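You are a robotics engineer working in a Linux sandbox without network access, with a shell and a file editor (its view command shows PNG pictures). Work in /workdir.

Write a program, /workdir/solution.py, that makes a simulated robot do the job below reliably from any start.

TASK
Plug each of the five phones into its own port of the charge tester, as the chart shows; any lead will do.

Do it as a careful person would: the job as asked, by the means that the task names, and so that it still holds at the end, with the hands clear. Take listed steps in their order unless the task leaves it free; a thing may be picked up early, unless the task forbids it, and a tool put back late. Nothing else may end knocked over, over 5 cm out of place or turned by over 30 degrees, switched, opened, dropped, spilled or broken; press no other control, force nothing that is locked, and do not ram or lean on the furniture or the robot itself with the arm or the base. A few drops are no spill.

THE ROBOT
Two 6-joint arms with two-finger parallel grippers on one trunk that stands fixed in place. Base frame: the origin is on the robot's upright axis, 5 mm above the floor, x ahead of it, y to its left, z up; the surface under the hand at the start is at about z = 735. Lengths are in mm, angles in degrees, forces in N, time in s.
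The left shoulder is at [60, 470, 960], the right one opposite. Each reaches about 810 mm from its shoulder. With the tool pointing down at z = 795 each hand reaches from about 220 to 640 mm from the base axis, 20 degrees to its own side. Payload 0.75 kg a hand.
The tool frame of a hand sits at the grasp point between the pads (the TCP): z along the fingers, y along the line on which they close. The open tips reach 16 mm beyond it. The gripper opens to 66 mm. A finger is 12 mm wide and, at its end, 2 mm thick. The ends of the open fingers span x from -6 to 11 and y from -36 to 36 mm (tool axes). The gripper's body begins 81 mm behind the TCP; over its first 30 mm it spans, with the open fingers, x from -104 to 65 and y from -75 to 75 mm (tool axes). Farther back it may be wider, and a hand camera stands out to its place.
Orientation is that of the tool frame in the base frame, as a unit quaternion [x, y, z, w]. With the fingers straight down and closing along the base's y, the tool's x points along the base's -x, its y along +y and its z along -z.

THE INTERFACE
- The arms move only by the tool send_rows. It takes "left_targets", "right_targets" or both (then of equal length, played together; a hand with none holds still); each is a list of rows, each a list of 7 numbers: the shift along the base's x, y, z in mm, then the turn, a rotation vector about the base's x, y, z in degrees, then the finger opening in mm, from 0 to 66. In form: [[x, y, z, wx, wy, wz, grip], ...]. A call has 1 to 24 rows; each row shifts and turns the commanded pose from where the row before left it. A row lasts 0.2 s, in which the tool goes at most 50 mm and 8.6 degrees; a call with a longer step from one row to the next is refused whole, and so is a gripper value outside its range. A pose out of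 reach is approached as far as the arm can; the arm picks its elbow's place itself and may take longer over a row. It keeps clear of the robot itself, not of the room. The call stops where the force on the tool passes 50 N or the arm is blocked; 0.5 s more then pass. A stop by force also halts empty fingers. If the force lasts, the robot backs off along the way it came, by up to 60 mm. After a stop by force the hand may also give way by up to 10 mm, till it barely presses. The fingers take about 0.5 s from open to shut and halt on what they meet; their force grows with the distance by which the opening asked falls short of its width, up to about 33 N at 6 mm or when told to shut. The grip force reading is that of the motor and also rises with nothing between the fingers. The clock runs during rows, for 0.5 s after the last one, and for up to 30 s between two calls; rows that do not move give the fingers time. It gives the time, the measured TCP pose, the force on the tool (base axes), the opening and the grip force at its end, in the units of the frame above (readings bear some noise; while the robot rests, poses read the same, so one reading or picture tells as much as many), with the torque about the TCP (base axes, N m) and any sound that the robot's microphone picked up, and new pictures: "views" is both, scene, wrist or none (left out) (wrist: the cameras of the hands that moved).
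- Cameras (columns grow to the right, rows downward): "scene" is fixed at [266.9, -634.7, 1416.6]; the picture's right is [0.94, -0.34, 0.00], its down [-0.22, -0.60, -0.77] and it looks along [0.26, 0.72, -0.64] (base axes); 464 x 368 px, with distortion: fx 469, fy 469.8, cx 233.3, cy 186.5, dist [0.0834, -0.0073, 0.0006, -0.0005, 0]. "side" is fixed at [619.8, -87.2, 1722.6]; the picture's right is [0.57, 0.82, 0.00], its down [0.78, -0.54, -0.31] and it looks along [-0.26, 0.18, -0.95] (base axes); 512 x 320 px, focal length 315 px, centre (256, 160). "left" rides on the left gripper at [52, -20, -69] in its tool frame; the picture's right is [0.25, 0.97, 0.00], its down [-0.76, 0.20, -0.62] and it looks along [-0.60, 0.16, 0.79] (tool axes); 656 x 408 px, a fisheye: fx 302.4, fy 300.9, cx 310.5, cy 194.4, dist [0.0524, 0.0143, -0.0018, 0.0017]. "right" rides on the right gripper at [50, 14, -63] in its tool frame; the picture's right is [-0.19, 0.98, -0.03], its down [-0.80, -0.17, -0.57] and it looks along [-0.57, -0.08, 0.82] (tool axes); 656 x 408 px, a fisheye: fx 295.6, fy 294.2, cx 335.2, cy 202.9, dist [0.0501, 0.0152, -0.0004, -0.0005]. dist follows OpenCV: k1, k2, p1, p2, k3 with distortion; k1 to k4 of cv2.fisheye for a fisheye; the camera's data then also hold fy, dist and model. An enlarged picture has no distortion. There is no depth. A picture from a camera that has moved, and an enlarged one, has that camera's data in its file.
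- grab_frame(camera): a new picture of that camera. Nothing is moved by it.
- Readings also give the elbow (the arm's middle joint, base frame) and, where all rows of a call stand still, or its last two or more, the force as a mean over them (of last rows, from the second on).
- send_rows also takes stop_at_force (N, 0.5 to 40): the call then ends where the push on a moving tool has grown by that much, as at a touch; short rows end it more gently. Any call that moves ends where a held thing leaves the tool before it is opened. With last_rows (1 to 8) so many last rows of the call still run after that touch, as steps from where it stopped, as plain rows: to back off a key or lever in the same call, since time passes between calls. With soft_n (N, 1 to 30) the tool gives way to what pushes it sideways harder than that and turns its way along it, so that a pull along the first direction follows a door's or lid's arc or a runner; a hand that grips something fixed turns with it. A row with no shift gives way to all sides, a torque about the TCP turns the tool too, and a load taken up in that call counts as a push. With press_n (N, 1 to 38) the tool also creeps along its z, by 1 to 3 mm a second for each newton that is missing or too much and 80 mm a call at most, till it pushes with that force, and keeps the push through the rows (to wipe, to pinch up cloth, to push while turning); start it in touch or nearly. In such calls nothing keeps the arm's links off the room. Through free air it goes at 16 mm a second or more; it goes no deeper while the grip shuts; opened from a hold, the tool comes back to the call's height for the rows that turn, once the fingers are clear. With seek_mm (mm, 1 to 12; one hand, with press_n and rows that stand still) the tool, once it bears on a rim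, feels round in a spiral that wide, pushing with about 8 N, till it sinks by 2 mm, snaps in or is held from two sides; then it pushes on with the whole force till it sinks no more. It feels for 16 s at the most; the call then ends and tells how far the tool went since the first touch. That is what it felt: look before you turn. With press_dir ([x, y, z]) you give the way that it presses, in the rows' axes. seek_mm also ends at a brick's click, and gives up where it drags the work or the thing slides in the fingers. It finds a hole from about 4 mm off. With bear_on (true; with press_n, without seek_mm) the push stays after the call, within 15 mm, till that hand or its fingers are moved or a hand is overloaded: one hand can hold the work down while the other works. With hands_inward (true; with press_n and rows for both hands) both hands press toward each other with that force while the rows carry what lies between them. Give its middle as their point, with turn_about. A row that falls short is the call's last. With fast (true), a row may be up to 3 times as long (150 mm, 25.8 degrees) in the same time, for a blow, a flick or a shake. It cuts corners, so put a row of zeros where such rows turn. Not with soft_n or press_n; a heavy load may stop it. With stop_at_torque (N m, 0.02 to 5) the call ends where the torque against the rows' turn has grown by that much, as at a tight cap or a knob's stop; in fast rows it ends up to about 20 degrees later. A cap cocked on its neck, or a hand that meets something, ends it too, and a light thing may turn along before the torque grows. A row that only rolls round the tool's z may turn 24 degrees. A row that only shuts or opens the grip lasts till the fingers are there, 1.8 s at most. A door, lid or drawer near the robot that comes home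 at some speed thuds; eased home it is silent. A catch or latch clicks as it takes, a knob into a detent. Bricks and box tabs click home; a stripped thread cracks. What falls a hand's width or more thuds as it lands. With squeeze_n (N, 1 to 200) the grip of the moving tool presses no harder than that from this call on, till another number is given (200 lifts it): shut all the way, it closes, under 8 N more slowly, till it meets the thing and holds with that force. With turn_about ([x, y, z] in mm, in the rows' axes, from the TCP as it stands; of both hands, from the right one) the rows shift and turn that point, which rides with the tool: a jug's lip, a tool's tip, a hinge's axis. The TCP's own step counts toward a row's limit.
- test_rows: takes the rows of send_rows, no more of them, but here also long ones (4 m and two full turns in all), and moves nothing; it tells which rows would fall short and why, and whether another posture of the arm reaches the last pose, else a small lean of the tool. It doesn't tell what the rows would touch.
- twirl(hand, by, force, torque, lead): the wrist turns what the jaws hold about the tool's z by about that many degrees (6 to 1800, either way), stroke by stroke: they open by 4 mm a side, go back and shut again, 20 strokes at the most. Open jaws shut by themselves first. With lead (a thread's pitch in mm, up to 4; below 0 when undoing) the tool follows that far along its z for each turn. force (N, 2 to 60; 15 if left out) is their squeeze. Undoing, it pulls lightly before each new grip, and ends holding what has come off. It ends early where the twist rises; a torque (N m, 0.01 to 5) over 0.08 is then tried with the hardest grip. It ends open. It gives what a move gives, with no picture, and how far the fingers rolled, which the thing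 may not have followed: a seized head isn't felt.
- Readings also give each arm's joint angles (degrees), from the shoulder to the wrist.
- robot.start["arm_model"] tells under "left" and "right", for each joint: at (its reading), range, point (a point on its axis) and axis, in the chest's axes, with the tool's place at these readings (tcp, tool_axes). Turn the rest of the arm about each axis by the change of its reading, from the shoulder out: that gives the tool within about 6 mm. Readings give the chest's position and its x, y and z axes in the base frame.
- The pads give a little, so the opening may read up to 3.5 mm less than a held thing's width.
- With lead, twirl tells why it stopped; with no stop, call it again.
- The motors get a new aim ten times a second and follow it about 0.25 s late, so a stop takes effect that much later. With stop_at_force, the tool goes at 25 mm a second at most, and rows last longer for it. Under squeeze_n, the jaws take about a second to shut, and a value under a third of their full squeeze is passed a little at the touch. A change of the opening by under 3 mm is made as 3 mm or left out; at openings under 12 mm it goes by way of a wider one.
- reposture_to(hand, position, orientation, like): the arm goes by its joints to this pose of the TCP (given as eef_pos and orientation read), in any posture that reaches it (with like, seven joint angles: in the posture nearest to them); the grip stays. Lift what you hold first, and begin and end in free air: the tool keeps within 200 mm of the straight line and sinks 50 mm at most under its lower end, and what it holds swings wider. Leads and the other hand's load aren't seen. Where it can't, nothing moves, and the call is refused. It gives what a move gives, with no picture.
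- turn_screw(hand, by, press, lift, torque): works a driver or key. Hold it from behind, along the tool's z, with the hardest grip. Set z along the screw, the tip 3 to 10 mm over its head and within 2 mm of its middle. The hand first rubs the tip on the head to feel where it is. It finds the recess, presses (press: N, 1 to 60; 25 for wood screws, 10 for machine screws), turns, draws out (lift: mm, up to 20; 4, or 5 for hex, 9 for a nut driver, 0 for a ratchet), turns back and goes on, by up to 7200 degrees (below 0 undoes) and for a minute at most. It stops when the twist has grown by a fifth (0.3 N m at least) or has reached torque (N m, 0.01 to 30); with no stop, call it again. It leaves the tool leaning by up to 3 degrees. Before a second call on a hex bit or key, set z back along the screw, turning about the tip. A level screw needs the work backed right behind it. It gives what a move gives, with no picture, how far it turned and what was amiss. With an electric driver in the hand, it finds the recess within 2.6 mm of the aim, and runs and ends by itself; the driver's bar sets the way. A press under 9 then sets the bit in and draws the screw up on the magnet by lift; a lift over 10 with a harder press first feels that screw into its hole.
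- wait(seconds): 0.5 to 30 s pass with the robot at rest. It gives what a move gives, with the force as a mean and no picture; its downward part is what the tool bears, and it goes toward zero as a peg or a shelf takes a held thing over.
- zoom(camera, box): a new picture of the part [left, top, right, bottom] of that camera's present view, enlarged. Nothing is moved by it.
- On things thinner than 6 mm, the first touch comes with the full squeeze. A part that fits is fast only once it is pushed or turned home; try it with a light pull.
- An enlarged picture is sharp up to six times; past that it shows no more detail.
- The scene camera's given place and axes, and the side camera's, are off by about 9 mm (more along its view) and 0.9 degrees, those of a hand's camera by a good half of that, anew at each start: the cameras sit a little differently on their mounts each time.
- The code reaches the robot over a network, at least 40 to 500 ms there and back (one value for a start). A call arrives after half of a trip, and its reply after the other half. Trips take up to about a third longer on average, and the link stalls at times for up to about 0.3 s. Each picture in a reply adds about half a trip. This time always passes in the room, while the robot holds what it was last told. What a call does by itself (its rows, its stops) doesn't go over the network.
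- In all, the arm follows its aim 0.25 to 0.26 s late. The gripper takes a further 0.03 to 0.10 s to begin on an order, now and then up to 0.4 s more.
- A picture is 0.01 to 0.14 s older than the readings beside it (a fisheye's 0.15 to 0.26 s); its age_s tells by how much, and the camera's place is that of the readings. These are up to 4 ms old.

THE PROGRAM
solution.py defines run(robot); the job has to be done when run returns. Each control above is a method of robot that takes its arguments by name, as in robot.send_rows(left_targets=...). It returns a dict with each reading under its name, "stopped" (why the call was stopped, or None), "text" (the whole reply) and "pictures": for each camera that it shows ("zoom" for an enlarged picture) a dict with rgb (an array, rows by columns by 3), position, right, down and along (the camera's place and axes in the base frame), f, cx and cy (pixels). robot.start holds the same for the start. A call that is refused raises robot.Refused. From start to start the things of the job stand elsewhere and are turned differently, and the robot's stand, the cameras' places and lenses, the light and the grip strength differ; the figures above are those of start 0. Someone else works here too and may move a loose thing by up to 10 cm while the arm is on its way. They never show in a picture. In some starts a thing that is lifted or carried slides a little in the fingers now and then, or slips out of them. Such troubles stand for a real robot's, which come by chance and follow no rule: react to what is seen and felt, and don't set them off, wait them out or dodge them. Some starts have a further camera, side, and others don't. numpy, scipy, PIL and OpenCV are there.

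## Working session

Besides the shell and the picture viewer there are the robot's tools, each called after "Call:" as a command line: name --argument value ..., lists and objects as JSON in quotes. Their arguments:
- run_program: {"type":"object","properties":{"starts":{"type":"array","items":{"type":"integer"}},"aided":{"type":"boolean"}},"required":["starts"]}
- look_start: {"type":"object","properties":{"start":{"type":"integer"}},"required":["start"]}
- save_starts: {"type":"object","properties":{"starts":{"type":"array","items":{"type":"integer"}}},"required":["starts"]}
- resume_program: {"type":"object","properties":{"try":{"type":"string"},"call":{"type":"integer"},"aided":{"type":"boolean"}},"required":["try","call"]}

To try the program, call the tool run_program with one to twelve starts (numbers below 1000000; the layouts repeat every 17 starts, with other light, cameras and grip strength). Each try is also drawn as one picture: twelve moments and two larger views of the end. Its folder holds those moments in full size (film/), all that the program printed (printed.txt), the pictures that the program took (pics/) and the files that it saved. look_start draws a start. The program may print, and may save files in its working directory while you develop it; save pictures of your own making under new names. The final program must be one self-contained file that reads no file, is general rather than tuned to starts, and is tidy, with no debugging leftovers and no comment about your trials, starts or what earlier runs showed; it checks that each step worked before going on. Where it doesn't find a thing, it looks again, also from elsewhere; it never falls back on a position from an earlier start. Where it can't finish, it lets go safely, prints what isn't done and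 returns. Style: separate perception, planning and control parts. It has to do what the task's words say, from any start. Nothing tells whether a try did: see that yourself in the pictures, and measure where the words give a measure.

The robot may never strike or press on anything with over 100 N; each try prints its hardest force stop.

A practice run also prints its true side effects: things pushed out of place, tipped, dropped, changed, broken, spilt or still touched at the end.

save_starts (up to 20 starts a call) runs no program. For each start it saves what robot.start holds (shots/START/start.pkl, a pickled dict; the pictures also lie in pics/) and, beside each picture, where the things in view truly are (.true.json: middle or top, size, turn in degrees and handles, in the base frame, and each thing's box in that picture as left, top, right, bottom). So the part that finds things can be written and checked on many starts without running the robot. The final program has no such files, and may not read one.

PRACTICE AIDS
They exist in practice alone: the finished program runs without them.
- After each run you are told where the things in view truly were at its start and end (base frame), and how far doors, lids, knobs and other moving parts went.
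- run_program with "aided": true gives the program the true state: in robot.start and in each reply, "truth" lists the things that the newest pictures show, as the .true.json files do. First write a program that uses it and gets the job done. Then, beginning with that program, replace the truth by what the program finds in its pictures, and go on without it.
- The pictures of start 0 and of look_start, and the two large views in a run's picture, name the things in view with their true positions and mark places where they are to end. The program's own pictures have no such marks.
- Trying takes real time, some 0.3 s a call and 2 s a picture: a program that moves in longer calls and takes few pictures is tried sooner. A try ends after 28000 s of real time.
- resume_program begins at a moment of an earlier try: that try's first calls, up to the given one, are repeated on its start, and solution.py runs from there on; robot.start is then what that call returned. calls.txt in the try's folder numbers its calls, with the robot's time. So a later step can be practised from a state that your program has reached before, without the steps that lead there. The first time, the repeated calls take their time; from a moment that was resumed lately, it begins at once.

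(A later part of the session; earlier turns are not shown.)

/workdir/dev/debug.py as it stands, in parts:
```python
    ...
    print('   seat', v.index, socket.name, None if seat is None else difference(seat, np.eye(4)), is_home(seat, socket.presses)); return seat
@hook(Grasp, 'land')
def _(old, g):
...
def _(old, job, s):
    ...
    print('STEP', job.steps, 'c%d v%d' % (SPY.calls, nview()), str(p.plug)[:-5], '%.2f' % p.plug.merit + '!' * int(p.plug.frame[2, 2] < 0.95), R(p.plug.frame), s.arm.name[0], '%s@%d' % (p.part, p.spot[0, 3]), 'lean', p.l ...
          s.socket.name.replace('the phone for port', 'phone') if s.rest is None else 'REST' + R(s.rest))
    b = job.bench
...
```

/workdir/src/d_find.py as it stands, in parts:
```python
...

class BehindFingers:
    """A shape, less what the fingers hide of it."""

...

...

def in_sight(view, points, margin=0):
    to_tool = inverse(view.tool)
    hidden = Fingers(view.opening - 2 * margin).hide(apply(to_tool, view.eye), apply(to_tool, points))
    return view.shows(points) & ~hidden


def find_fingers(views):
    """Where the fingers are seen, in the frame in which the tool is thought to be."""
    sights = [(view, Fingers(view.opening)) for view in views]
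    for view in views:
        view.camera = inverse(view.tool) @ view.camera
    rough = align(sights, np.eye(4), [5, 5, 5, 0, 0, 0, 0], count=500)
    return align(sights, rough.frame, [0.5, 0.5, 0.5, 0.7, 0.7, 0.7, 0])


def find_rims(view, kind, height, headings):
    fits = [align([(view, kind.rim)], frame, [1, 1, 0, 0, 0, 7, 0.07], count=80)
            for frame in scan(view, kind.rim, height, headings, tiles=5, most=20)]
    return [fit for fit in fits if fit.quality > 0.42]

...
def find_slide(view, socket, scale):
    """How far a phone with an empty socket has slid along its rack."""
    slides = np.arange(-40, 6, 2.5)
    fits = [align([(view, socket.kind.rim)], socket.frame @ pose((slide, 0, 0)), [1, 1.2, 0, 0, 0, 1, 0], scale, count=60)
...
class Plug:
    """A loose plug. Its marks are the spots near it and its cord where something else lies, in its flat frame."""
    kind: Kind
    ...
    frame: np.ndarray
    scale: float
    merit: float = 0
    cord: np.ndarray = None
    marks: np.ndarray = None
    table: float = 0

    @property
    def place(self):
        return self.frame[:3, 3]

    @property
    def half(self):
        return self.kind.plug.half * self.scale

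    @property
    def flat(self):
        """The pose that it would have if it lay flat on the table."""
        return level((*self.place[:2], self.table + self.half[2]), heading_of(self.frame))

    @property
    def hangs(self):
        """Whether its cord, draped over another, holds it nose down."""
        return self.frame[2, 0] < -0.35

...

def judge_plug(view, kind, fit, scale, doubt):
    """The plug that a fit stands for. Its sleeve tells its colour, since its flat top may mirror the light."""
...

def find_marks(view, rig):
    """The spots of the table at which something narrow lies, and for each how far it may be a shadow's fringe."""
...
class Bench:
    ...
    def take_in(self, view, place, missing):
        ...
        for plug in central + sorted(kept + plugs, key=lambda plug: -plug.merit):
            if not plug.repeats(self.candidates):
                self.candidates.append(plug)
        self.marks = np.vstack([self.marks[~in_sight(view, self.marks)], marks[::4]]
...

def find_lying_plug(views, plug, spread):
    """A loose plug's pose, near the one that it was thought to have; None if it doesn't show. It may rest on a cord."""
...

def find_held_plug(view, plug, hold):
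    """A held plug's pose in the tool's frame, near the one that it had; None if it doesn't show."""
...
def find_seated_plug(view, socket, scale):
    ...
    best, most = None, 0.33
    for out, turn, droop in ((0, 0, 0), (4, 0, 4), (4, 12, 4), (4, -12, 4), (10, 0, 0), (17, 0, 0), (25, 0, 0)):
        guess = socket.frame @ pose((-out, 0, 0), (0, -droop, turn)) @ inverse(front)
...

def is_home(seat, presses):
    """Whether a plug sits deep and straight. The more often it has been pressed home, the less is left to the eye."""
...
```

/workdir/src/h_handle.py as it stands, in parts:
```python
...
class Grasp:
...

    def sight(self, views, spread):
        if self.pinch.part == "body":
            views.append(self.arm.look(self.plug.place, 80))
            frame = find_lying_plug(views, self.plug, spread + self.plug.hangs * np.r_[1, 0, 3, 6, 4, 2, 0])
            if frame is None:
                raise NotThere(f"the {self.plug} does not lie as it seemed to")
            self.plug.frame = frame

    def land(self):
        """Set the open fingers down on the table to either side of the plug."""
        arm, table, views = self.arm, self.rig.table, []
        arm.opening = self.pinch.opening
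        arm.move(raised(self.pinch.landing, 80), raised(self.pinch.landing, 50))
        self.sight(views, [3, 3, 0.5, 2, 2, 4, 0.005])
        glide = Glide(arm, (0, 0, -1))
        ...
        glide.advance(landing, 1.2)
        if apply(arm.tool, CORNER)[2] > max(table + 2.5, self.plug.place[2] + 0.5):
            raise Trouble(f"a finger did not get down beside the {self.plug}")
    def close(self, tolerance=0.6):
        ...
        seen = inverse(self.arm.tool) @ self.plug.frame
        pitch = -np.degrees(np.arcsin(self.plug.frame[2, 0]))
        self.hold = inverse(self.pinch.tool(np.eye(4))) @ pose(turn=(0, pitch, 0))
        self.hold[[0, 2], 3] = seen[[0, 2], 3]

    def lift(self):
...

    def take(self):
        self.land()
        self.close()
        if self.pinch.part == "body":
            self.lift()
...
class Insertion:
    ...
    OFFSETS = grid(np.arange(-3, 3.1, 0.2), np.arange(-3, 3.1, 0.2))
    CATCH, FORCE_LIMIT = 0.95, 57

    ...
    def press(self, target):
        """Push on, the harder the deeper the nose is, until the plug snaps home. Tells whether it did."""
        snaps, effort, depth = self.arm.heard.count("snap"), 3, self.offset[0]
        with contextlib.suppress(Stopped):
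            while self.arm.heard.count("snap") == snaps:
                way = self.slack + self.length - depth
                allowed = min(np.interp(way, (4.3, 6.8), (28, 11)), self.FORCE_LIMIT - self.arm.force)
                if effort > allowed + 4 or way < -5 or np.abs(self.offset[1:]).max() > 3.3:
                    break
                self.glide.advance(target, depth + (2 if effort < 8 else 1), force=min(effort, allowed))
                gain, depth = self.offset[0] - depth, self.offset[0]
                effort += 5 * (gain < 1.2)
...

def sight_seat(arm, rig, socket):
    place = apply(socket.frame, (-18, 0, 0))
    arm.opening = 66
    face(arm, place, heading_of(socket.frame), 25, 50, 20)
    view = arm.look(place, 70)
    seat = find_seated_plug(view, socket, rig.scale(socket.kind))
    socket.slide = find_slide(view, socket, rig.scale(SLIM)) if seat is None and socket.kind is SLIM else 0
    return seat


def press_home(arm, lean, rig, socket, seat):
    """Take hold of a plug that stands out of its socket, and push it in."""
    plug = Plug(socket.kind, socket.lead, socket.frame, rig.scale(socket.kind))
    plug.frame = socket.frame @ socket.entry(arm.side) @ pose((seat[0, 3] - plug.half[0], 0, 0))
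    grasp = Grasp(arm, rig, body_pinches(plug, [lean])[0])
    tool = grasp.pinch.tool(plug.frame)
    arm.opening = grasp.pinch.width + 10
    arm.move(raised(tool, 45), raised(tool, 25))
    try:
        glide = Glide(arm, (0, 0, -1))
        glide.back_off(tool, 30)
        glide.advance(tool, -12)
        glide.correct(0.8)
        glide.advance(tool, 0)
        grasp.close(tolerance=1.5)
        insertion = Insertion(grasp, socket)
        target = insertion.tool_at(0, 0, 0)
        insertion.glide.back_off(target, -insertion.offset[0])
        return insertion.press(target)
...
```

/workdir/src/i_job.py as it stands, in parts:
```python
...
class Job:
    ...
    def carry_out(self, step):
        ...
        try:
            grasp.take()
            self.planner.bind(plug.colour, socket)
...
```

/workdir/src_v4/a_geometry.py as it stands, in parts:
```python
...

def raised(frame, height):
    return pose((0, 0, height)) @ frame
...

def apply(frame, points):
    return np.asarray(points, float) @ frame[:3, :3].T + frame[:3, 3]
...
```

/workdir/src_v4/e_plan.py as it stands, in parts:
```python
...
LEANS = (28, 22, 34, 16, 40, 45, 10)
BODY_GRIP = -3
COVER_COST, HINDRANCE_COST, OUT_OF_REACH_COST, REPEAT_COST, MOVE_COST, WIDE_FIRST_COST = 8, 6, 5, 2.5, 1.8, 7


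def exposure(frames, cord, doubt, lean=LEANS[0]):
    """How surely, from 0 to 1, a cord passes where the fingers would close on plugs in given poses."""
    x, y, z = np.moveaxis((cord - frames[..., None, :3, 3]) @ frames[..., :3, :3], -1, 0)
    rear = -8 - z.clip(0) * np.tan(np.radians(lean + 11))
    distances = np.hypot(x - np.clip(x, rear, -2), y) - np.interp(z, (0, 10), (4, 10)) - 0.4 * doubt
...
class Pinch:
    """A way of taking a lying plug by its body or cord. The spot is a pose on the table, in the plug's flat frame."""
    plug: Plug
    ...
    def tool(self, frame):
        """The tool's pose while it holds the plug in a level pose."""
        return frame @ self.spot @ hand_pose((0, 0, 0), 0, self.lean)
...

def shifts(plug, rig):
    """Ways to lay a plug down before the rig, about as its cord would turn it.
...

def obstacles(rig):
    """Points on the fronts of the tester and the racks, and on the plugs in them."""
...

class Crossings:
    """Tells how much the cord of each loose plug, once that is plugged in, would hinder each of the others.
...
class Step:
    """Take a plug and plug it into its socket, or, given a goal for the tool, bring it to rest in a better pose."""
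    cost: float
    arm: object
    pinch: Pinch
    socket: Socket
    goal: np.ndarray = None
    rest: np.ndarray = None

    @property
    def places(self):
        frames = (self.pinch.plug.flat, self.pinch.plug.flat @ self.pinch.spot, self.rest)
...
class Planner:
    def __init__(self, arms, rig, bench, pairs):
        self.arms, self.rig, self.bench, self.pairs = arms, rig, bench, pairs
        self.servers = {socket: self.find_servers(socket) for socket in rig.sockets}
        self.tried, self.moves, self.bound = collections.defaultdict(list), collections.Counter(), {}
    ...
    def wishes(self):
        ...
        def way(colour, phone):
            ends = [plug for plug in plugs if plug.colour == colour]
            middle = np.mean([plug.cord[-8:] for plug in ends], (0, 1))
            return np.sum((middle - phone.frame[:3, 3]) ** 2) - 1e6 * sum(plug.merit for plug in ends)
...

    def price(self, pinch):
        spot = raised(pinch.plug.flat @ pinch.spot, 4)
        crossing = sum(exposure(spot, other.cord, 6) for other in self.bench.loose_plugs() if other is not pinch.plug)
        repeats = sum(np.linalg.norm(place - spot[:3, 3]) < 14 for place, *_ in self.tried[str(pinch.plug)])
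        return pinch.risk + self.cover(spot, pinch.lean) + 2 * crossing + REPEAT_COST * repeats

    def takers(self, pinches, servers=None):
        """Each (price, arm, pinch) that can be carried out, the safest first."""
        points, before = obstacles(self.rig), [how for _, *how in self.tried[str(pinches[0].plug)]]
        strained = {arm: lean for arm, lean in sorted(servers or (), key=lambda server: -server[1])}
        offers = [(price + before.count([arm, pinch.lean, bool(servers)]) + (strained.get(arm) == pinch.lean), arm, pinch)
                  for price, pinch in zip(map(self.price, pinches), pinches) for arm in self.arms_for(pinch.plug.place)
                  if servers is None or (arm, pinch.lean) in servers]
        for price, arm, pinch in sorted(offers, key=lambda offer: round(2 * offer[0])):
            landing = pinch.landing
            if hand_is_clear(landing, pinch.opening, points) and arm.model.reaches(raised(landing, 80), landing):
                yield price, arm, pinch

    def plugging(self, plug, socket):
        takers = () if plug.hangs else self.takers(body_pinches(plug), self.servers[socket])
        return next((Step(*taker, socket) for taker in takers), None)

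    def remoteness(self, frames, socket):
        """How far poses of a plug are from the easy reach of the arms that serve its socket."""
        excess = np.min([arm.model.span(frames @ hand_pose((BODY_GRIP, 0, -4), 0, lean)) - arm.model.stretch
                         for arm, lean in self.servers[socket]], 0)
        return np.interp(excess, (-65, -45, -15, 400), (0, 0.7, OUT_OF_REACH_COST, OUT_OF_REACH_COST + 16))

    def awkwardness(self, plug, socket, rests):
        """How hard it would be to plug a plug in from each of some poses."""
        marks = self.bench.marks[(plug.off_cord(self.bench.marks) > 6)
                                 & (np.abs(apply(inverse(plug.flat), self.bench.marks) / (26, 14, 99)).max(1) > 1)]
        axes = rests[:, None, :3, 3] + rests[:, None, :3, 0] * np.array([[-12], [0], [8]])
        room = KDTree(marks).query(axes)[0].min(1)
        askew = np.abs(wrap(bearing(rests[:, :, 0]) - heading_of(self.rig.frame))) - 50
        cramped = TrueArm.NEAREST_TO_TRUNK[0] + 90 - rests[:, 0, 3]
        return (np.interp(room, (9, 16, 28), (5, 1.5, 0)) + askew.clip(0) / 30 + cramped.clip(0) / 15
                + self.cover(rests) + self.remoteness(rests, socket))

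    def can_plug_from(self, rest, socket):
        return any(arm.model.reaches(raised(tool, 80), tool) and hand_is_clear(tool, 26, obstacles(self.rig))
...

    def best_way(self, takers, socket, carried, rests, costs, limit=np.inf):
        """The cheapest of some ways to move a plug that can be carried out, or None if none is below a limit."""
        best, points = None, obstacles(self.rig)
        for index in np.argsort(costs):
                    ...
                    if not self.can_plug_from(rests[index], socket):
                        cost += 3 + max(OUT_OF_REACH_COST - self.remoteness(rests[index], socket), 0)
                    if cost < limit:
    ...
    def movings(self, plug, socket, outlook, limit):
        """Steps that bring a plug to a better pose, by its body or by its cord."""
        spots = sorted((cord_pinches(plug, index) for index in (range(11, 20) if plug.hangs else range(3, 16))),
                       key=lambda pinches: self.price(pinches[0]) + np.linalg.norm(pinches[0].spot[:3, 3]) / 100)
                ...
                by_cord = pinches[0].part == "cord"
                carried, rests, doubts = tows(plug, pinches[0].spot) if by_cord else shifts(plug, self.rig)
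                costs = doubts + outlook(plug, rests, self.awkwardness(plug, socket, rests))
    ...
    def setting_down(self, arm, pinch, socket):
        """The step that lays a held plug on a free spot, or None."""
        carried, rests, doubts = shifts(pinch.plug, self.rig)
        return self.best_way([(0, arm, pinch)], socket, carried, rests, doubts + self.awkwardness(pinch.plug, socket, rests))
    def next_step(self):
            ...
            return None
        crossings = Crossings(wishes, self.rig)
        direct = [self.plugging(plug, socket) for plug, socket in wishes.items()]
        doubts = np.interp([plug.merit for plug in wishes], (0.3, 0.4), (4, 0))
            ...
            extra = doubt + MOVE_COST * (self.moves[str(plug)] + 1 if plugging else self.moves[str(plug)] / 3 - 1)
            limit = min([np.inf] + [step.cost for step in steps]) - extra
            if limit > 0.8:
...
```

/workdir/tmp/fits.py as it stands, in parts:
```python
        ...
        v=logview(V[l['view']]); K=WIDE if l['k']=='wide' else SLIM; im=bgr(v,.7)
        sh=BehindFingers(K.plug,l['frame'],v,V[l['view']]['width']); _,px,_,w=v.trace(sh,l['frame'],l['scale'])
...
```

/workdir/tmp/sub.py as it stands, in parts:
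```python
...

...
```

```bash
cd /workdir/tmp && cat > p2.py <<'E'
from sub import *
D,P,H,J='src/d_find.py','src/e_plan.py','src/h_handle.py','src/i_job.py'
# ---- perception
sub(D,'''    """A loose plug. Its marks are the spots near it and its cord where something else lies, in its flat frame."""''',
'''    """A loose plug, as found in a view from above or as measured in two.

    Its marks are the spots near it and its cord where something else lies, in its flat frame.
    """''')
sub(D,'''    scale: float
    merit: float = 0
    cord: np.ndarray = None
    marks: np.ndarray = None
    table: float = 0
''','''    scale: float
    table: float = 0
    merit: float = 0
    view: View = None
    measured: bool = False
    cord: np.ndarray = None
    marks: np.ndarray = None
''')
cut(D,'''    @property
    def hangs(self):''','''    @property
    def corners''','''    @property
    def perched(self):
        """Whether it, or its cord, rests on other cords."""
        return self.place[2] > self.flat[2, 3] + 3

''')
cut(D,'def judge_plug','def find_marks','''def judge_plug(view, rig, kind, guess, spread, doubt):
    """The plug that fits best near a guess. Its sleeve tells its colour, since its flat top may mirror the light."""
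    fit = align([(view, PlainTopped(kind.plug))], guess, spread, rig.scale(kind), count=100)
    x, y, z = kind.plug.half * fit.scale
    table = table_colour(view, fit.place)
    top, sleeve = (colour_name(view.colours(apply(fit.frame, spots)), table)
                   for spots in (grid(np.linspace(3 - x, x - 3, 6), np.linspace(2.5 - y, y - 2.5, 5), (z,)),
                                 grid(-x - np.arange(2, 9), (-0.8, 0, 0.8), (1,))))
    doubt += 0.12 * (top != sleeve) + 0.06 * (sleeve == "white") + 0.02 * (kind is SLIM)
    return Plug(kind, sleeve, fit.frame, rig.scale(kind), rig.table, fit.quality - doubt, view)


def find_likenesses(view, rig, known, kind, turn=(0, 0, 0)):
    """All that looks like a plug of one kind at one tilt. Known plugs are looked for with care."""
    shape, scale, tilt, odd = PlainTopped(kind.plug), rig.scale(kind), pose(turn=turn), any(turn)
    height = rig.table + kind.plug.height(tilt) * scale
    frames = scan(view, shape, height, range(-180, 180, 10), scale, 4, 25 if odd else 50, tilt)
    guesses = [(frame, 1.5) for frame in frames] + [(level((*plug.place[:2], height), heading_of(plug.frame)) @ tilt, 3)
                                                    for plug in known if plug.kind is kind]
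    return [judge_plug(view, rig, kind, frame, [spread, spread, 0, 10 * odd, 6 * odd, 6, 0.015], 0.09 * odd)
            for frame, spread in guesses
            if not rig.covers(frame[:3, 3]) and in_sight(view, Plug(kind, "", frame, scale).corners).all()]


def find_plugs(view, rig, known, missing):
    """The loose plugs in a view, each as both kinds if that is in doubt. Missing kinds are sought at odd tilts too."""
    candidates = [replace(judge_plug(view, rig, plug.kind, plug.frame, [1, 1, 0, 1, 1, 1, 0], -0.07), measured=True)
                  for plug in known if plug.measured and in_sight(view, plug.corners).all()]
    for sought in [(WIDE,), (SLIM,), *itertools.product(missing, ODD_TILTS)]:
        candidates += find_likenesses(view, rig, known, *sought)
    candidates = [plug for plug in candidates if not rig.holds(plug.colour, plug.kind)]
    plugs = []
    for plug in sorted(candidates, key=lambda plug: -plug.merit):
        least = max([0.26] + [other.merit - 0.1 for other in candidates if other.overlaps(plug)])
        if plug.merit > least and not plug.repeats(plugs):
            spine = view.project(apply(plug.frame, [(-plug.half[0] - 8, 0, 0), (0, 0, 0)]))
            neck, middle = view.on_level(spine, rig.table + 4)
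            plug.cord, merit = follow_cord(view, level(neck, bearing(middle - neck)), [rig.table + 2.5] * 20)
            plug.merit += 0.25 * min(merit - 0.8, 0.15)
            plugs += [plug] * int(plug.merit > 0.28)
    return plugs


''')
sub(D,'''            if not plug.repeats(self.candidates):
''','''            if plug.merit > 0.2 and not plug.repeats(self.candidates):
''')
cut(D,'def find_lying_plug','def find_held_plug','''def best_fit(views, plug, guesses):
    return max((fit_plug(views, plug, guess, [2.5, 2.5, 3, 12, 9, 6, 0]) for guess in guesses),
               key=lambda fit: fit.quality)


def find_lying_plug(views, plug, spread):
    """A loose plug's pose in close views; None if it doesn't show.

    One that rests on cords is not where it was thought to be, but somewhere on the line along which it was seen.
    """
    fit = fit_plug(views, plug, plug.frame, spread)
    if fit.quality < 0.56:
        pixel = plug.view.project(plug.place)
        guesses = [level(plug.view.on_level(pixel, plug.flat[2, 3] + rise), heading_of(plug.frame)) @ tilted(roll, pitch)
                   for rise, roll, pitch in grid((2, 9, 17, 25), (0, -35, 35, -75, 75), (0, -22, 22, 45))]
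        rough = best_fit([plug.view, views[-1]], plug, guesses)
        other = fit_plug(views, plug, rough.frame, [0.7, 0.7, 0.3, 1, 1, 1, 0])
        if other.quality > max(fit.quality + 0.04, 0.42):
            fit = other
    return fit.frame if fit.quality > 0.35 else None


''')
sub('src/a_geometry.py','''def raised(frame''','''def tilted(roll, pitch):
    return pose(turn=(0, pitch, 0)) @ pose(turn=(roll, 0, 0))


def raised(frame''')
sub('src/a_geometry.py','''def apply(frame''','''def beyond(values, limits):
    """By how much values pass limits to either side."""
    return values - np.clip(values, np.negative(limits), limits)


def apply(frame''')
sub(D,'''def is_home(''','''def find_stray_plug(views, socket, scale):
    """The same for a plug that hangs twisted in the mouth, or has dragged its phone far out."""
    plug = Plug(socket.kind, socket.lead, socket.frame, scale)
    front = pose((plug.half[0], 0, 0))
    ways = grid(np.arange(4, 75 if socket.kind is SLIM else 15, 6), (0, -18, 18), (0, -45, 45))
    fit = best_fit(views, plug, [socket.frame @ level((-out, -turn / 12, -out / 20), turn) @ tilted(roll, -6)
                                 @ inverse(front) for out, turn, roll in ways])
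    return inverse(socket.frame) @ fit.frame @ front if fit.quality > 0.4 else None


def is_home(''')
sub(D,'slides = np.arange(-40, 6, 2.5)','slides = np.arange(-65, 6, 2.5)')
# ---- planning
sub(P,'''BODY_GRIP = -3
COVER_COST, HINDRANCE_COST, OUT_OF_REACH_COST, REPEAT_COST, MOVE_COST, WIDE_FIRST_COST = 8, 6, 5, 2.5, 1.8, 7
''','''BODY_GRIP, MOST_TILT = -3, 38
COVER_COST, HINDRANCE_COST, OUT_OF_REACH_COST, WIDE_FIRST_COST = 8, 6, 5, 7
REPEAT_COST, MOVE_COST, EARLY_MOVE_COST, REGRIP_COST = 2.5, 1.8, 3, 2
''')
sub(P,'''    """A way of taking a lying plug by its body or cord. The spot is a pose on the table, in the plug's flat frame."""''',
'''    """A way of taking a lying plug by its body or cord. The spot is a pose under the fingers, in the plug's frame."""''')
sub(P,'''        """The tool's pose while it holds the plug in a level pose."""''','''        """The tool's pose while it holds the plug in a given pose."""''')
cut(P,'''    @property
    def landing(self):''','''    @property
    def risk''','''    @property
    def stance(self):
        """The plug's pose that the hand goes by. It follows only what is too much of a tilt to come right in the grip."""
        plug = self.plug
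        if self.part == "cord":
            return plug.flat
        tilts = beyond(np.degrees(np.arcsin(plug.frame[2, [1, 0]])) * (1, -1), (12, 6)).clip(-MOST_TILT, MOST_TILT)
        return (level(plug.place, heading_of(plug.frame)) if plug.perched else plug.flat) @ tilted(*tilts)

    @property
    def landing(self):
        """The tool's pose when the open fingers stand on the table, or just above what the plug rests on."""
        tool = self.tool(self.stance) @ pose((0, self.leeways @ (0.5, -0.5), 0))
        lowest = apply(tool, grid((-2, 8), (-self.opening / 2, self.opening / 2), (16,)))[:, 2].min() - self.plug.table
        return raised(tool, max(-lowest, min(lowest, 2.5)))

''')
cut(P,'def shifts(','def obstacles','''def shifts(plug, bench):
    """Ways to lay a plug down before the rig. Its cord turns it, and holds it up where it passes over a hanging one.

    Gives the poses to which it is carried, those in which it comes to rest and how unsure each way is.
    """
    rig = bench.rig
    spots = apply(rig.frame, grid(np.arange(-190, -40, 14.0), np.arange(*rig.span, 12.0), (0,)))
    spots[:, 2] = rig.table + plug.half[2]
    for other in rig.sockets:
        if other.lead == plug.colour:
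            spots = spots[np.linalg.norm(spots - other.frame[:3, 3], axis=1) < 330]
    spots, turns = np.repeat(spots, 3, 0), np.tile((0, -20, 20), len(spots))
    before, after = bearing(plug.place - plug.pivot), bearing(spots - plug.pivot)
    headings = after + 0.55 * wrap(heading_of(plug.frame) - before) + 0.12 * wrap(after - before)
    carried, rests = (np.array([*map(level, spots, headings + kept * turns)]) for kept in (1, 0.3))
    pushed = np.linalg.norm(plug.place - plug.pivot) - np.linalg.norm(spots - plug.pivot, axis=1)
    way = np.linalg.norm(spots - plug.place, axis=1)
    doubts = way / 150 + np.abs(turns) / 40 + pushed.clip(0) / 30 + (20 + 30 * plug.perched - way).clip(0) / 5
    for cord in bench.hanging.values():
        x, y, z = seen_from(rests, cord)
        doubts += np.max((z - 4).clip(0) * (np.abs(y) < 8) * np.interp(x, (-110, -60, -10, 0), (0, 1, 1, 0)), 1) / 6
    return carried, rests, doubts


def tows(plug, spot):
    """Ways to drag a plug by a spot of its cord, in the same form. The nearer the spot, the more stiffly it follows."""
    grip = (plug.flat @ spot)[:3, 3]
    length, carried, rests, doubts = np.linalg.norm(plug.place - grip), [], [], []
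    back = level((0, 0, 0), bearing(grip - plug.place))
    follows = (0.88, np.interp(length, (45, 100), (1, 0.65)), 0)
    for turn, way in itertools.product((0, -30, 30, -55, 55, -80, 80), (28, 40, 55, 75)):
        shift = apply(level((0, 0, 0), turn), (way, 0, 0))
        place = plug.flat[:3, 3] + apply(back, shift * follows)
        swing = wrap(bearing(place - plug.pivot) - bearing(plug.place - plug.pivot))
        carried.append(pose(apply(back, shift)) @ plug.flat)
        rests.append(level(place, heading_of(plug.frame) + swing * np.interp(length, (45, 90), (1.1, 0))))
        doubts.append(way / 100 + length / 200 + abs(turn) / 200 + 4 * plug.perched)
    return np.array(carried), np.array(rests), np.array(doubts)


''')
sub(P,'''    x, y, z = np.moveaxis((cord - frames[..., None, :3, 3]) @ frames[..., :3, :3], -1, 0)
''','''    x, y, z = seen_from(frames, cord)
''')
sub(P,'''def exposure(''','''def seen_from(frames, points):
    """The x, y and z of some points in each of some frames."""
    return np.moveaxis((points - frames[..., None, :3, 3]) @ frames[..., :3, :3], -1, 0)


def exposure(''')
cut(P,'def obstacles','class Crossings','''class Room:
    """The room that the table, the fronts of the tester and the racks, and the plugs in them leave for a hand."""
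    BODY = Solid(grid((-104, 75), (-75, 75), (-75, -200)))
    BULGES = np.vstack([grid((-104, 70), (-35, 35), (-81,)), grid((-25, 25), (-75, 75), (-81,))])

    def __init__(self, rig):
        across = np.arange(*rig.span, 6.0)
        fronts = [apply(rig.frame, np.c_[behind, across, rig.table - rig.frame[2, 3] + height])
                  for behind, height in (rig.front(across, part) for part in (0.1, 0.4, 0.65, 1))]
        plugs = [apply(socket.frame, grid((-38, -24, -12), (-7, 0, 7), (-4, 4))) for socket in rig.sockets if socket.lead]
        self.table, self.points = rig.table, np.vstack(fronts + plugs) - grid((0,), (0,), range(0, 45, 7))[:, None]

    def admits(self, arm, tool, opening=26):
        """Whether an arm gets down to a pose without touching anything with its fingers, gripper or camera."""
        fingers = Solid(np.vstack([grid(xs, (-opening / 2 - thick, opening / 2 + thick), (z,))
                                   for xs, thick, z in (((-2, 8), 2, 16), ((-13, 14), 15, -14), ((-25, 25), 35, -81))]))
        points = apply(inverse(tool), self.points)
        return (min(fingers.distance(points).min(), self.BODY.distance(points).min()) > 2
                and apply(tool, self.BULGES)[:, 2].min() > self.table + 5 and arm.model.reaches(raised(tool, 80), tool))


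''')
sub(P,'''    """Take a plug and plug it into its socket, or, given a goal for the tool, bring it to rest in a better pose."""''',
'''    """Take a plug and plug it into its socket, or, given a goal for the tool, bring it to rest in a better pose.

    A regrip is a pose to which the plug is turned on the way, and the lean with which it is taken anew there.
    """''')
sub(P,'''    rest: np.ndarray = None

''','''    rest: np.ndarray = None
    regrip: tuple = None

''')
sub(P,'''        self.servers = {''','''        self.room = Room(rig)
        self.servers = {''')
sub(P,'np.mean([plug.cord[-8:] for plug in ends], (0, 1))','np.mean([plug.cord[0] for plug in ends], 0)')
cut(P,'''    def price(self, pinch):''','''    def remoteness''','''    def price(self, pinch):
        """The risk of a pinch. A wrong cord in the fingers is worst where their opening would not tell of it."""
        spot = raised(pinch.stance @ pinch.spot, 4)
        crossing = sum(exposure(spot, other.cord, 6) for other in self.bench.loose_plugs() if other is not pinch.plug)
        repeats = sum(np.linalg.norm(place - spot[:3, 3]) < 14 for place, *_ in self.tried[str(pinch.plug)])
        cover = self.cover(spot, pinch.lean) * (2 if pinch.part == "cord" else 1)
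        return pinch.risk + cover + 2 * crossing + REPEAT_COST * repeats

    def takers(self, pinches, servers=None):
        """Each (price, arm, pinch) that can be carried out, the safest first."""
        before = [how for _, *how in self.tried[str(pinches[0].plug)]]
        strained = {arm: lean for arm, lean in sorted(servers or (), key=lambda server: -server[1])}
        offers = []
        for pinch in pinches:
            price = self.price(pinch)
            for arm in self.arms_for(pinch.plug.place):
                if servers is None or (arm, pinch.lean) in servers:
                    extra = before.count([arm, pinch.lean, bool(servers)]) + (strained.get(arm) == pinch.lean)
                    offers.append((price + extra, arm, pinch))
        for price, arm, pinch in sorted(offers, key=lambda offer: round(2 * offer[0])):
            if self.room.admits(arm, pinch.landing, pinch.opening):
                yield price, arm, pinch

    def servers_at(self, rest, socket):
        """Those of a socket's servers that can take a plug in a given pose."""
        return (server for server in self.servers[socket]
                if self.room.admits(server[0], rest @ hand_pose((BODY_GRIP, 0, -4), 0, server[1])))

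    def plugging(self, plug, socket):
        """The step that plugs a plug in, with a regrip if no arm can take it as it has to hold it; or None."""
        for price, arm, pinch in self.takers(body_pinches(plug), self.servers[socket]):
            return Step(price, arm, pinch, socket)
        askew = wrap(heading_of(self.rig.frame) - heading_of(plug.frame))
        rests = [plug.flat @ level((0, 0, 0), part * askew) for part in (0, 0.3, 0.6, 0.9)]
        regrips = [(arm, rest, lean) for rest in rests for arm, lean in self.servers_at(rest, socket)]
        for price, taker, pinch in self.takers(body_pinches(plug, (16, 8, 0, -10, -20))) if regrips else ():
            for arm, rest, lean in regrips:
                if arm is taker:
                    return Step(price + REGRIP_COST + 4 * plug.perched, arm, pinch, socket, regrip=(rest, lean))
        return None

''')
cut(P,'''    def can_plug_from''','''    def best_way''','')
cut(P,'''        best, points = None, obstacles(self.rig)''','''                        cost += 3 + max''','''        best = None
        for index in np.argsort(costs):
            for price, arm, pinch in takers:
                cost = costs[index] + price
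                if cost < limit and self.room.admits(arm, goal := pinch.tool(carried[index])):
                    if not any(self.servers_at(rests[index], socket)):
''')
sub(P,'if plug.hangs else range(3, 16)','if plug.perched else range(3, 16)')
sub(P,'shifts(plug, self.rig)','shifts(plug, self.bench)'); sub(P,'shifts(pinch.plug, self.rig)','shifts(pinch.plug, self.bench)')
sub(P,'''        crossings = Crossings(wishes, self.rig)
''','''        self.room, crossings = Room(self.rig), Crossings(wishes, self.rig)
''')
sub(P,'''            limit = min([np.inf]''','''            extra += EARLY_MOVE_COST * (plug.kind is WIDE and not self.rig.holds(plug.colour, SLIM) and not plugging)
            limit = min([np.inf]''')
# ---- control
cut(H,'''    def sight(self, views, spread):''','''    def land(self):''','''    def sight(self, views, spread):
        if self.pinch.part == "body":
            plug, planned = self.plug, self.pinch.stance
            views.append(self.arm.look(plug.place, 80))
            frame = find_lying_plug(views, plug, spread)
            if frame is None:
                raise NotThere(f"the {plug} is not where it seemed to be")
            plug.frame = frame
            change = difference(self.pinch.stance, planned)
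            plug.measured = np.linalg.norm(change[:3]) > 12 or np.linalg.norm(change[3:]) > 18
            if plug.measured:
                raise Trouble(f"the {plug} lies otherwise than it seemed to")

''')
sub(H,'arm, table, views = self.arm, self.rig.table, []','arm, views = self.arm, []')
sub(H,'''        if apply(arm.tool, CORNER)[2] > max(table + 2.5, self.plug.place[2] + 0.5):''','''        if arm.tool[2, 3] - landing[2, 3] > (self.plug.half[2] + 0.5 if self.pinch.part == "body" else 3):''')
sub(H,'''        pitch = -np.degrees(np.arcsin(self.plug.frame[2, 0]))
        self.hold = inverse(self.pinch.tool(np.eye(4))) @ pose(turn=(0, pitch, 0))
        self.hold[[0, 2], 3] = seen[[0, 2], 3]
''','''        pitch = -np.degrees(np.arcsin((self.pinch.tool(LEVEL) @ seen)[2, 0]))
        self.hold = inverse(self.pinch.tool(LEVEL)) @ tilted(0, pitch)
        self.hold[[0, 2], 3] = seen[[0, 2], 3]

    def regrip(self, rest, lean):
        """Turn the plug and take it with another lean. The fingers stay round it, so its cord cannot turn it back."""
        arm, goal = self.arm, rest @ inverse(self.hold)
        arm.move(raised(arm.tool, 6), raised(goal, 6), raised(goal, 1), step=8)
        arm.grip(self.pinch.width + 3)
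        self.pinch, self.plug.frame, self.hold = replace(self.pinch, lean=lean), rest, None
        arm.move(raised(self.pinch.tool(rest), 1.5), step=12)
        self.sight([], [3, 1.5, 1, 3, 3, 6, 0.005])
        arm.move(raised(self.pinch.tool(self.pinch.stance), 0.5), step=4)
        self.close()
''')
sub(H,'''    def take(self):
        self.land()
        self.close()
''','''    def take(self, regrip):
        self.land()
        self.close()
        if regrip:
            self.regrip(*regrip)
''')
sub(J,'grasp.take()','grasp.take(step.regrip)')
sub(H,'CATCH, FORCE_LIMIT = 0.95, 57','CATCH, FORCE_LIMIT = 0.95, 44')
sub(H,'''        snaps, effort, depth = self.arm.heard.count("snap"), 3, self.offset[0]
''','''        snaps, effort, bearable, depth = self.arm.heard.count("snap"), 3, 3, self.offset[0]
''')
sub(H,'(28, 11)), self.FORCE_LIMIT - self.arm.force)','(28, 11)), bearable)')
sub(H,'''                self.glide.advance(target, depth + (2 if effort < 8 else 1), force=min(effort, allowed))
''','''                force = min(effort, allowed)
                self.glide.advance(target, depth + (2 if effort < 8 else 1), force=force)
                bearable = (force + 3) * self.FORCE_LIMIT / max(self.arm.force, 1) - 3
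''')
cut(H,'def sight_seat','''    arm.opening = grasp.pinch.width + 10''','''def sight_seat(arm, rig, socket):
    """How a plug sits in a socket, or None. Where none shows at once, two wider views search round it."""
    place, scale = apply(socket.frame, (-18, 0, 0)), rig.scale(socket.kind)
    arm.opening, socket.slide = 66, 0
    face(arm, place, heading_of(socket.frame), 25, 50, 20)
    seat = find_seated_plug(arm.look(place, 70), socket, scale)
    if seat is None:
        place, views = apply(socket.frame, (-35, 0, 0)), []
        for stance in ((5, 95, 10), (70, 75, 20)):
            face(arm, place, heading_of(socket.frame), *stance)
            views.append(arm.look(place, 110))
        seat = find_stray_plug(views, socket, scale)
        if seat is None and socket.kind is SLIM:
            socket.slide = find_slide(views[-1], socket, scale)
    return seat


def press_home(arm, lean, rig, socket, seat):
    """Take hold of a plug that stands out of its socket, set it straight and push it in."""
    plug = Plug(socket.kind, socket.lead, socket.frame, rig.scale(socket.kind))
    off = beyond(difference(seat, LEVEL), (0, 2, 2, 12, 12, 14))
    front = socket.frame @ socket.entry(arm.side) @ pose(off[:3], off[3:].clip(-MOST_TILT, MOST_TILT))
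    plug.frame = front @ pose((-plug.half[0], 0, 0))
    grasp = Grasp(arm, rig, body_pinches(plug, [lean])[0])
    tool = grasp.pinch.tool(plug.frame)
''')
sub(H,'''        target = insertion.tool_at(0, 0, 0)
''','''        if off[1:].any():
            arm.move(insertion.tool_at(insertion.offset[0], 0, 0), step=15)
        target = insertion.tool_at(0, 0, 0)
''')
sub('tmp/steps.py',"p['scale'],p['merit'],p['cord'],p['marks'].astype(float),rig.table)","p['scale'],rig.table,p['merit'],None,False,p['cord'],p['marks'].astype(float))")
E
python3 p2.py && cd .. && grep -n "hangs\|obstacles\|hand_is_clear\|can_plug" src/*.py dev/debug.py; ./mk.sh e12; cat tmp/t36.py; sed -n 30,60p tmp/sim.py; cat tmp/t57.py
```

```text
src/d_find.py:233:    """How high a cord hangs above the table at so many mm from a plug that is plugged in."""
src/d_find.py:428:    """The same for a plug that hangs twisted in the mouth, or has dragged its phone far out."""
src/h_handle.py:70:        """Draw the plug out from under whatever hangs over it, and raise it."""
2306 solution.py
from why import *
for run in sys.argv[1:]:
    pl,b,rig,l=planner_at(run,0); st,log=load(run); b.candidates=[]; b.marks=b.marks[:0]
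    for x in log:
        if x['kind']=='step': break
        if x['kind']=='view' and x['tag']=='look_down': b.take_in(logview(x),x['width'],x['place'],[])
    print(run,' '.join('%s-%s:%.2f'%(p.colour[:3],p.kind.name[0],p.merit) for p in b.loose_plugs())); b.watched=[]; t=time.time()
    ims,out=play(b,pl,25,False)
    print('   ',' '.join('%s-%s%s:%.1f'%(s.pinch.plug.colour[:3],s.pinch.plug.kind.name[0],'' if s.rest is None else '>'+s.pinch.part.upper(),s.cost) for s in out),'%.0fs'%(time.time()-t),flush=True)
        if not s: break
        out.append(s)
        if show: print(desc(s,rig),'%.1fs'%(time.time()-t))
        p=s.pinch.plug; pl.bind(p.colour,s.socket)
        if s.rest is None:
            s.socket.lead=p.colour; bench.hanging[s.socket]=hanging_course(p,s.socket,rig.table); bench.candidates=[c for c in bench.candidates if str(c)!=str(p)]
        else:
            pv=p.pivot; p.frame=s.rest; pl.moves[str(p)]+=1; pv=p.place+unit(pv-p.place)*180; p.cord=np.linspace(apply(p.frame,(-20,0,0)),pv,21)
        remark(bench)
    return ims,out
def remark(bench):
    def thick(c):
        d=np.linspace(c[:-1],c[1:],6).reshape(-1,3); return np.vstack([d+o for o in ((0,1.8,0),(0,-1.8,0))])*(1,1,0)+(0,0,bench.rig.table+2)
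    L=bench.loose_plugs(); own={p:np.vstack([thick(p.cord),p.footprint]) for p in L}; H=[thick(c) for c in bench.hanging.values()]+[np.zeros((1,3))]
    bench.marks=np.vstack(list(own.values())+H)
    for p in L: p.marks=apply(inverse(p.frame),np.vstack([own[q] for q in L if q is not p]+H))
def tile(ims,cols):
    ims=ims+[ims[0]*0]*(-len(ims)%cols); cv2.imwrite('/workdir/tmp/m.png',np.vstack([np.hstack([cv2.copyMakeBorder(i,1,1,1,1,0) for i in ims[r:r+cols]]) for r in range(0,len(ims),cols)]))
if __name__=='__main__':
    st,log,rig,arms,pairs=setup(sys.argv[1]); bench=Bench(rig)
    for l in log:
        if l['kind']=='view' and l['tag']=='look_down' and l['index']<=int(sys.argv[2]): bench.take_in(logview(l),l['width'],l['place'])
    print([(str(p),round(p.merit,2)) for p in bench.loose_plugs()]); bench.watched=[]
    tile(play(bench,Planner(arms,rig,bench,pairs))[0],3)
from lib import *
import re
D=[]
for d in sorted(glob.glob('/workdir/runs/021_*')):
    run=d.split('/')[-1]; st,log=load(run); rig=logrig(st,log)
    P=re.findall(r'   press \w+ (.*)',open(d+'/printed.txt').read())
    G=[list(g) for k,g in itertools.groupby([l for l in log if l['kind']=='send'],key=lambda l:l['ins']) if k]
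    if len(P)!=len(G): print(run,len(P),len(G)); continue
    for p,g in zip(P,G):
        T=re.findall(r'(\d+)N\((\S+)',p)
        if not p.split(' (')[-1][0] in '-0123456789' or len(g)<len(T)+1: continue
        last=-9
        for (f,x),l in zip(T,g[-len(T)-1:-1]):
            if float(x)-last<1: D.append((int(f),abs(l['q'][0]),-np.array(l['F'])@rig.frame[:3,0],np.linalg.norm(l['F']),*(l['aim']-l['q'])))
            last=float(x)
D=np.array(D)
for a,b in((0,15),(15,30),(30,40),(40,60)):
    print(a,b,[(f,len(s),s[:,2].mean().round(),s[:,3].mean().round(),s[:,3].max().round()) for f in (3,8,13,18,23,28) for s in [D[(D[:,0]==f)&(D[:,1]>=a)&(D[:,1]<b)]] if len(s)])
```

```bash
cd /workdir/tmp && python3 - <<'E'
from sub import *
H='src/h_handle.py'
sub(H,'''            plug.frame = frame
            change = difference(self.pinch.stance, planned)
            plug.measured = np.linalg.norm(change[:3]) > 12 or np.linalg.norm(change[3:]) > 18
            if plug.measured:
''','''            plug.frame, plug.measured = frame, True
            change = difference(self.pinch.stance, planned)
            if np.linalg.norm(change[:3]) > 12 or np.linalg.norm(change[3:]) > 18:
''')
sub('tmp/t36.py',"x['width'],x['place']","x['place']")
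sub('tmp/t36.py',"'' if s.rest is None else '>'+s.pinch.part.upper()","'R'*bool(s.regrip) if s.rest is None else '>'+s.pinch.part[0].upper()")
sub('tmp/t36.py',"print(run,' '.join('%s-%s:%.2f'%(p.colour[:3],p.kind.name[0],p.merit) for p in b.loose_plugs()))","print(run[9:],len(b.loose_plugs()),end='')")
sub('tmp/t36.py',"'%s-%s%s:%.1f'%(s.pinch.plug.colour[:3]","'%s%s%s%.0f'%(dict(white='W',blue='B',black='K',green='G',purple='P')[s.pinch.plug.colour]")
sub('tmp/fits.py',",v,V[l['view']]['width'])",",v)")
E
python3 -c "import lib"
(timeout 570 python3 t36.py 021_start101 021_start104 021_start105 021_start106 021_start108 021_start109 > a.txt 2>&1 &  timeout 570 python3 t36.py 021_start116 021_start117 021_start110 021_start111 021_start112 021_start115 > b.txt 2>&1; wait); cat a.txt b.txt
```

```text
101 10    Ps0 Pw>B4 Gs3 Gw2 Ks4 Kw1 Pw2 Ww>B6 Ws3 Ww3 Bw>B5 Bs1 Bw2 11s
104 10    Ps0 Ww>B4 Ws1 Bs1 Pw>B5 Gs1 Gw2 Pw2 Kw>C5 Ks1 Kw2 Bw2 Ww3 8s
105 10    Ps>C-1 Ps0 Ww>C3 Ws0 Bs0 Pw>B5 Gs1 Kw>B5 Ww3 Bw4 Ks1 Gw>B6 Pw3 Gw1 Kw2 16s
106 10    Ps0 Ws1 Pw>B3 Gs1 Gw2 Ks4 Kw1 Pw2 Bw>B5 Ww2 Bs0 Bw1 6s
108 10    Gs1 Ws1 Bs1 Gw2 Pw>B3 Ps0 Pw2 Bw>C4 Ks1 Kw>B1 Kw2 Bw2 WwR5 11s
109 10    Ps0 Pw>B2 Gs2 Gw2 Bs3 Ks2 Kw1 Bw1 Pw2 Ww>C4 Ws0 Ww2 6s
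116 10    Ps0 Gs0 Gw2 Pw3 Ws>B5 Bs1 Kw>B7 Ks3 Kw1 Bw>B3 Bw2 Ww>B9 Ws0 Ww2 11s
117 10    Gs>B-1 Ps0 Ww>B3 Ws0 Bs1 Pw>C5 Gs1 Gw5 Ks>B5 Pw1 Kw>B5 Bw2 Ks2 Kw1 Ww3 13s
110 10    Ps1 Gs0 Ww>B5 Ws1 Bs3 Bw5 Ks1 Gw>B4 Pw1 Gw1 Kw1 Ww2 8s
111 10    Ps0 Ws1 Bs1 Pw>B3 Gs1 Gw2 Pw3 Kw>B6 Bw2 Ks1 Kw1 WwR4 8s
112 10    Ws1 Ps1 Pw>B4 Gs3 Gw2 Ww>B5 Ww4 Bs>B5 Ks1 Kw1 Pw2 Bw>B4 Bs1 Bw1 17s
115 10    Ps0 Bw>B4 Ws0 Bs1 Ks3 Pw>B4 Gs1 Gw2 Pw2 Kw2 Bw2 Ww2 8s
```

```bash
cd /workdir/tmp && cat > t66.py <<'E'
from lib import *
odd=pickle.load(open('odd.pkl','rb')); out=[]
for n,o in enumerate(odd[:31]):
    l=o['l']; K=WIDE if l['k']=='wide' else SLIM; plug=Plug(K,l['col'],l['prior'],l['scale'],table=o['table'],view=logview(o['top']))
    f=find_lying_plug([logview(o['near'])],plug,[3, 3, 0.5, 2, 2, 4, 0.005])
    out.append('%d:'%n+('None' if f is None else 'z%.0f p%.0f/%d r%.0f'%(f[2,3]-o['table'],-np.degrees(np.arcsin(f[2,0])),abs(90-o['true'][4]['tilt']),np.degrees(np.arctan2(f[2,1],f[2,2])))))
print(' | '.join(out))
E
cat > t67.py <<'E'
from lib import *
for run,idx in (('021_start101',[122]),('021_start117',[155,220]),('021_start115',[87]),('020_start100',[121,127]),('020_start92',[147,183]),('020_start94',[127,206]),('020_start98',[91]),('020_start99',[122,136])):
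    st,log=load(run); V=[l for l in log if l['kind']=='view']
    for l in log:
        if l['kind']=='fit' and l['what']=='seated' and l['view'] in idx:
            K=WIDE if l['k']=='wide' else SLIM; t=time.time(); old=sol.best_fit; Q=[]
            sol.best_fit=lambda *a:(Q.append(old(*a)),Q[-1])[1]
            s=find_stray_plug([logview(V[l['view']])],Socket(K,'',l['socket']),l['scale']); sol.best_fit=old
            print(run,l['view'],'%.2f'%Q[0].quality,None if s is None else difference(s,LEVEL).round(),'%.0fs'%(time.time()-t))
E
(python3 t66.py > a.txt 2>&1 & python3 t67.py > b.txt 2>&1; wait); cat a.txt b.txt
```

```text
0:z7 p0/1 r-32 | 1:z8 p1/1 r-34 | 2:z5 p0/0 r1 | 3:z9 p21/22 r-10 | 4:z9 p18/18 r-20 | 5:z3 p0/0 r1 | 6:z12 p27/27 r-0 | 7:z11 p27/27 r1 | 8:z5 p-3/15 r1 | 9:z11 p-3/6 r-11 | 10:z4 p-1/5 r-2 | 11:z10 p12/11 r-54 | 12:None | 13:z13 p29/0 r-4 | 14:None | 15:z10 p32/31 r1 | 16:z10 p32/31 r1 | 17:z12 p26/25 r20 | 18:None | 19:z12 p29/28 r2 | 20:z9 p24/23 r-19 | 21:z9 p24/23 r-19 | 22:z9 p24/23 r-20 | 23:z10 p27/26 r-23 | 24:z9 p8/8 r58 | 25:z9 p8/8 r58 | 26:z7 p13/12 r0 | 27:z11 p27/26 r12 | 28:z10 p26/25 r4 | 29:z9 p15/14 r-10 | 30:z36 p-9/7 r4
021_start101 122 0.58 [-5. -2. -1. 27. 10. 21.] 3s
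021_start117 155 0.14 None 4s
021_start117 220 0.20 None 3s
021_start115 87 0.21 None 4s
020_start100 121 0.14 None 3s
020_start100 127 0.20 None 1s
020_start92 147 0.14 None 3s
020_start92 183 0.10 None 3s
020_start94 127 0.16 None 1s
020_start94 206 0.44 [-35.   3. -11.  -6.  15.  15.] 3s
020_start98 91 0.43 [-12.  -3.  -0.  34. -14.   7.] 3s
020_start99 122 0.46 [-28.   3.  -5. -17.  16.  24.] 4s
020_start99 136 0.33 None 4s
```

```bash
cd /workdir/tmp && cat > t68.py <<'E'
from lib import *
odd=pickle.load(open('odd.pkl','rb')); ims=[]
for n in (13,8):
    o=odd[n]; print(o['true'][4])
    for k in ('top','near'):
        v=logview(o[k]); im=bgr(v,.7); u,w=v.project(o['l']['prior'][:3,3]).astype(int); r=90 if k=='top' else 220
        ims.append(cv2.getRectSubPix(im,(2*r,2*r),(int(u),int(w))))
mont(ims,'m.png',4,330)
E
python3 t68.py
```

```text
{'name': 'slim lead plug', 'centre': [495.0, -109.0, 745.0], 'size': [12.0, 8.0, 38.0], 'yaw': -67.0, 'tilt': 90, 'foot_top_z': [741.0, 749.0]}
{'name': 'slim lead plug', 'centre': [461.0, -109.0, 755.0], 'size': [12.0, 8.0, 36.0], 'yaw': -89.0, 'tilt': 105, 'foot_top_z': [747.0, 764.0]}
```

View /workdir/tmp/m.png

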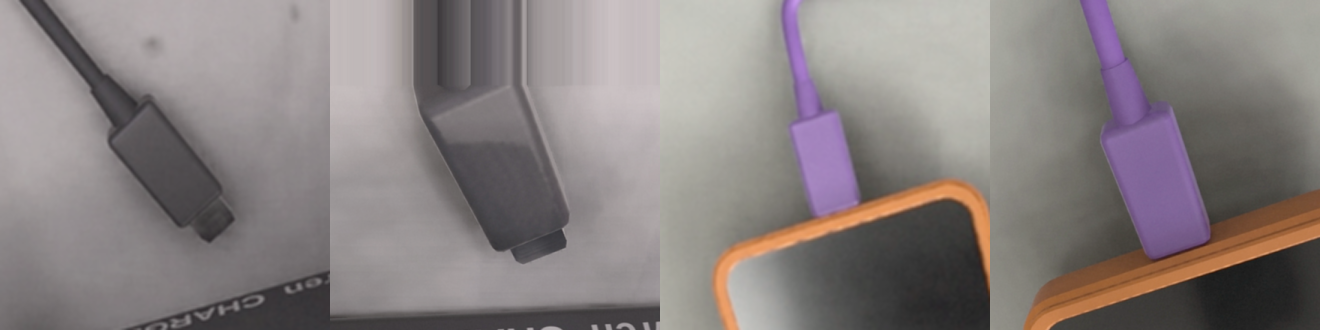

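```bash
cd /workdir/tmp && python3 - <<'E'
from sub import *
D,H='src/d_find.py','src/h_handle.py'
cut(D,'class BehindFingers','def find_fingers','''def in_sight(view, points, margin=0):
    to_tool = inverse(view.tool)
    hidden = Fingers(view.opening - 2 * margin).hide(apply(to_tool, view.eye), apply(to_tool, points))
    return view.shows(points) & ~hidden


class BehindFingers:
    """A shape, less what the fingers hide of it. What lies beyond the picture's edge counts a little against it."""

    def __init__(self, shape, frame, view):
        self.shape, self.frame, self.view = shape, frame, view

    def outline(self, eye):
        points, tangents, weights = self.shape.outline(eye)
        placed = apply(self.frame, points)
        return points, tangents, weights * np.select([in_sight(self.view, placed), self.view.shows(placed)], [1, 0.01], 0.2)


''')
sub(D,'((0, 0, 0), (4, 0, 4), (4, 12, 4), (4, -12, 4), (10, 0, 0), (17, 0, 0), (25, 0, 0))','((0, 0, 0), (4, 0, 4), (4, 12, 4), (4, -12, 4))')
sub(D,'fit.quality > 0.4 else None','fit.quality > 0.42 else None')
sub(D,'''"""The same for a plug that hangs twisted in the mouth, or has dragged its phone far out."""''','''"""The same for a plug that hangs twisted in the mouth, or has dragged its phone out."""''')
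sub(H,'''        for stance in ((5, 95, 10), (70, 75, 20)):
            face(arm, place, heading_of(socket.frame), *stance)
''','''        for turn, *stance in ((-30, 25, 90, 12), (12, 55, 80, 20)):
            face(arm, place, heading_of(socket.frame) + arm.side * turn, *stance)
''')
sub('dev/debug.py','''@hook(Grasp, 'land')''','''@hook(None, 'find_stray_plug')
def _(old, views, socket, scale):
    SPY.fits = []; seat = old(views, socket, scale); f = max(SPY.fits, key=lambda f: f.quality)
    for v in views: logfit('stray', v, Plug(socket.kind, str(socket.lead), f.frame, scale), f.frame, socket=socket.frame)
    print('   stray', views[0].index, 'q %.2f' % f.quality, None if seat is None else difference(seat, np.eye(4))); return seat
@hook(Grasp, 'land')''')
sub('dev/debug.py',"'phone') if s.rest is None","'phone') + (' VIA%s l%d' % (R(s.regrip[0]), s.regrip[1]) if s.regrip else '') if s.rest is None")
E
python3 t66.py | tr '|' '\n' | sed -n '9p;13,15p;19p' | tr '\n' '|'; cd .. && ./mk.sh e12
```

```text
 8:z5 p-3/15 r1 | 12:z8 p20/0 r-2 | 13:z4 p3/0 r-3 | 14:z3 p2/0 r-1 | 18:None |2310 solution.py
```

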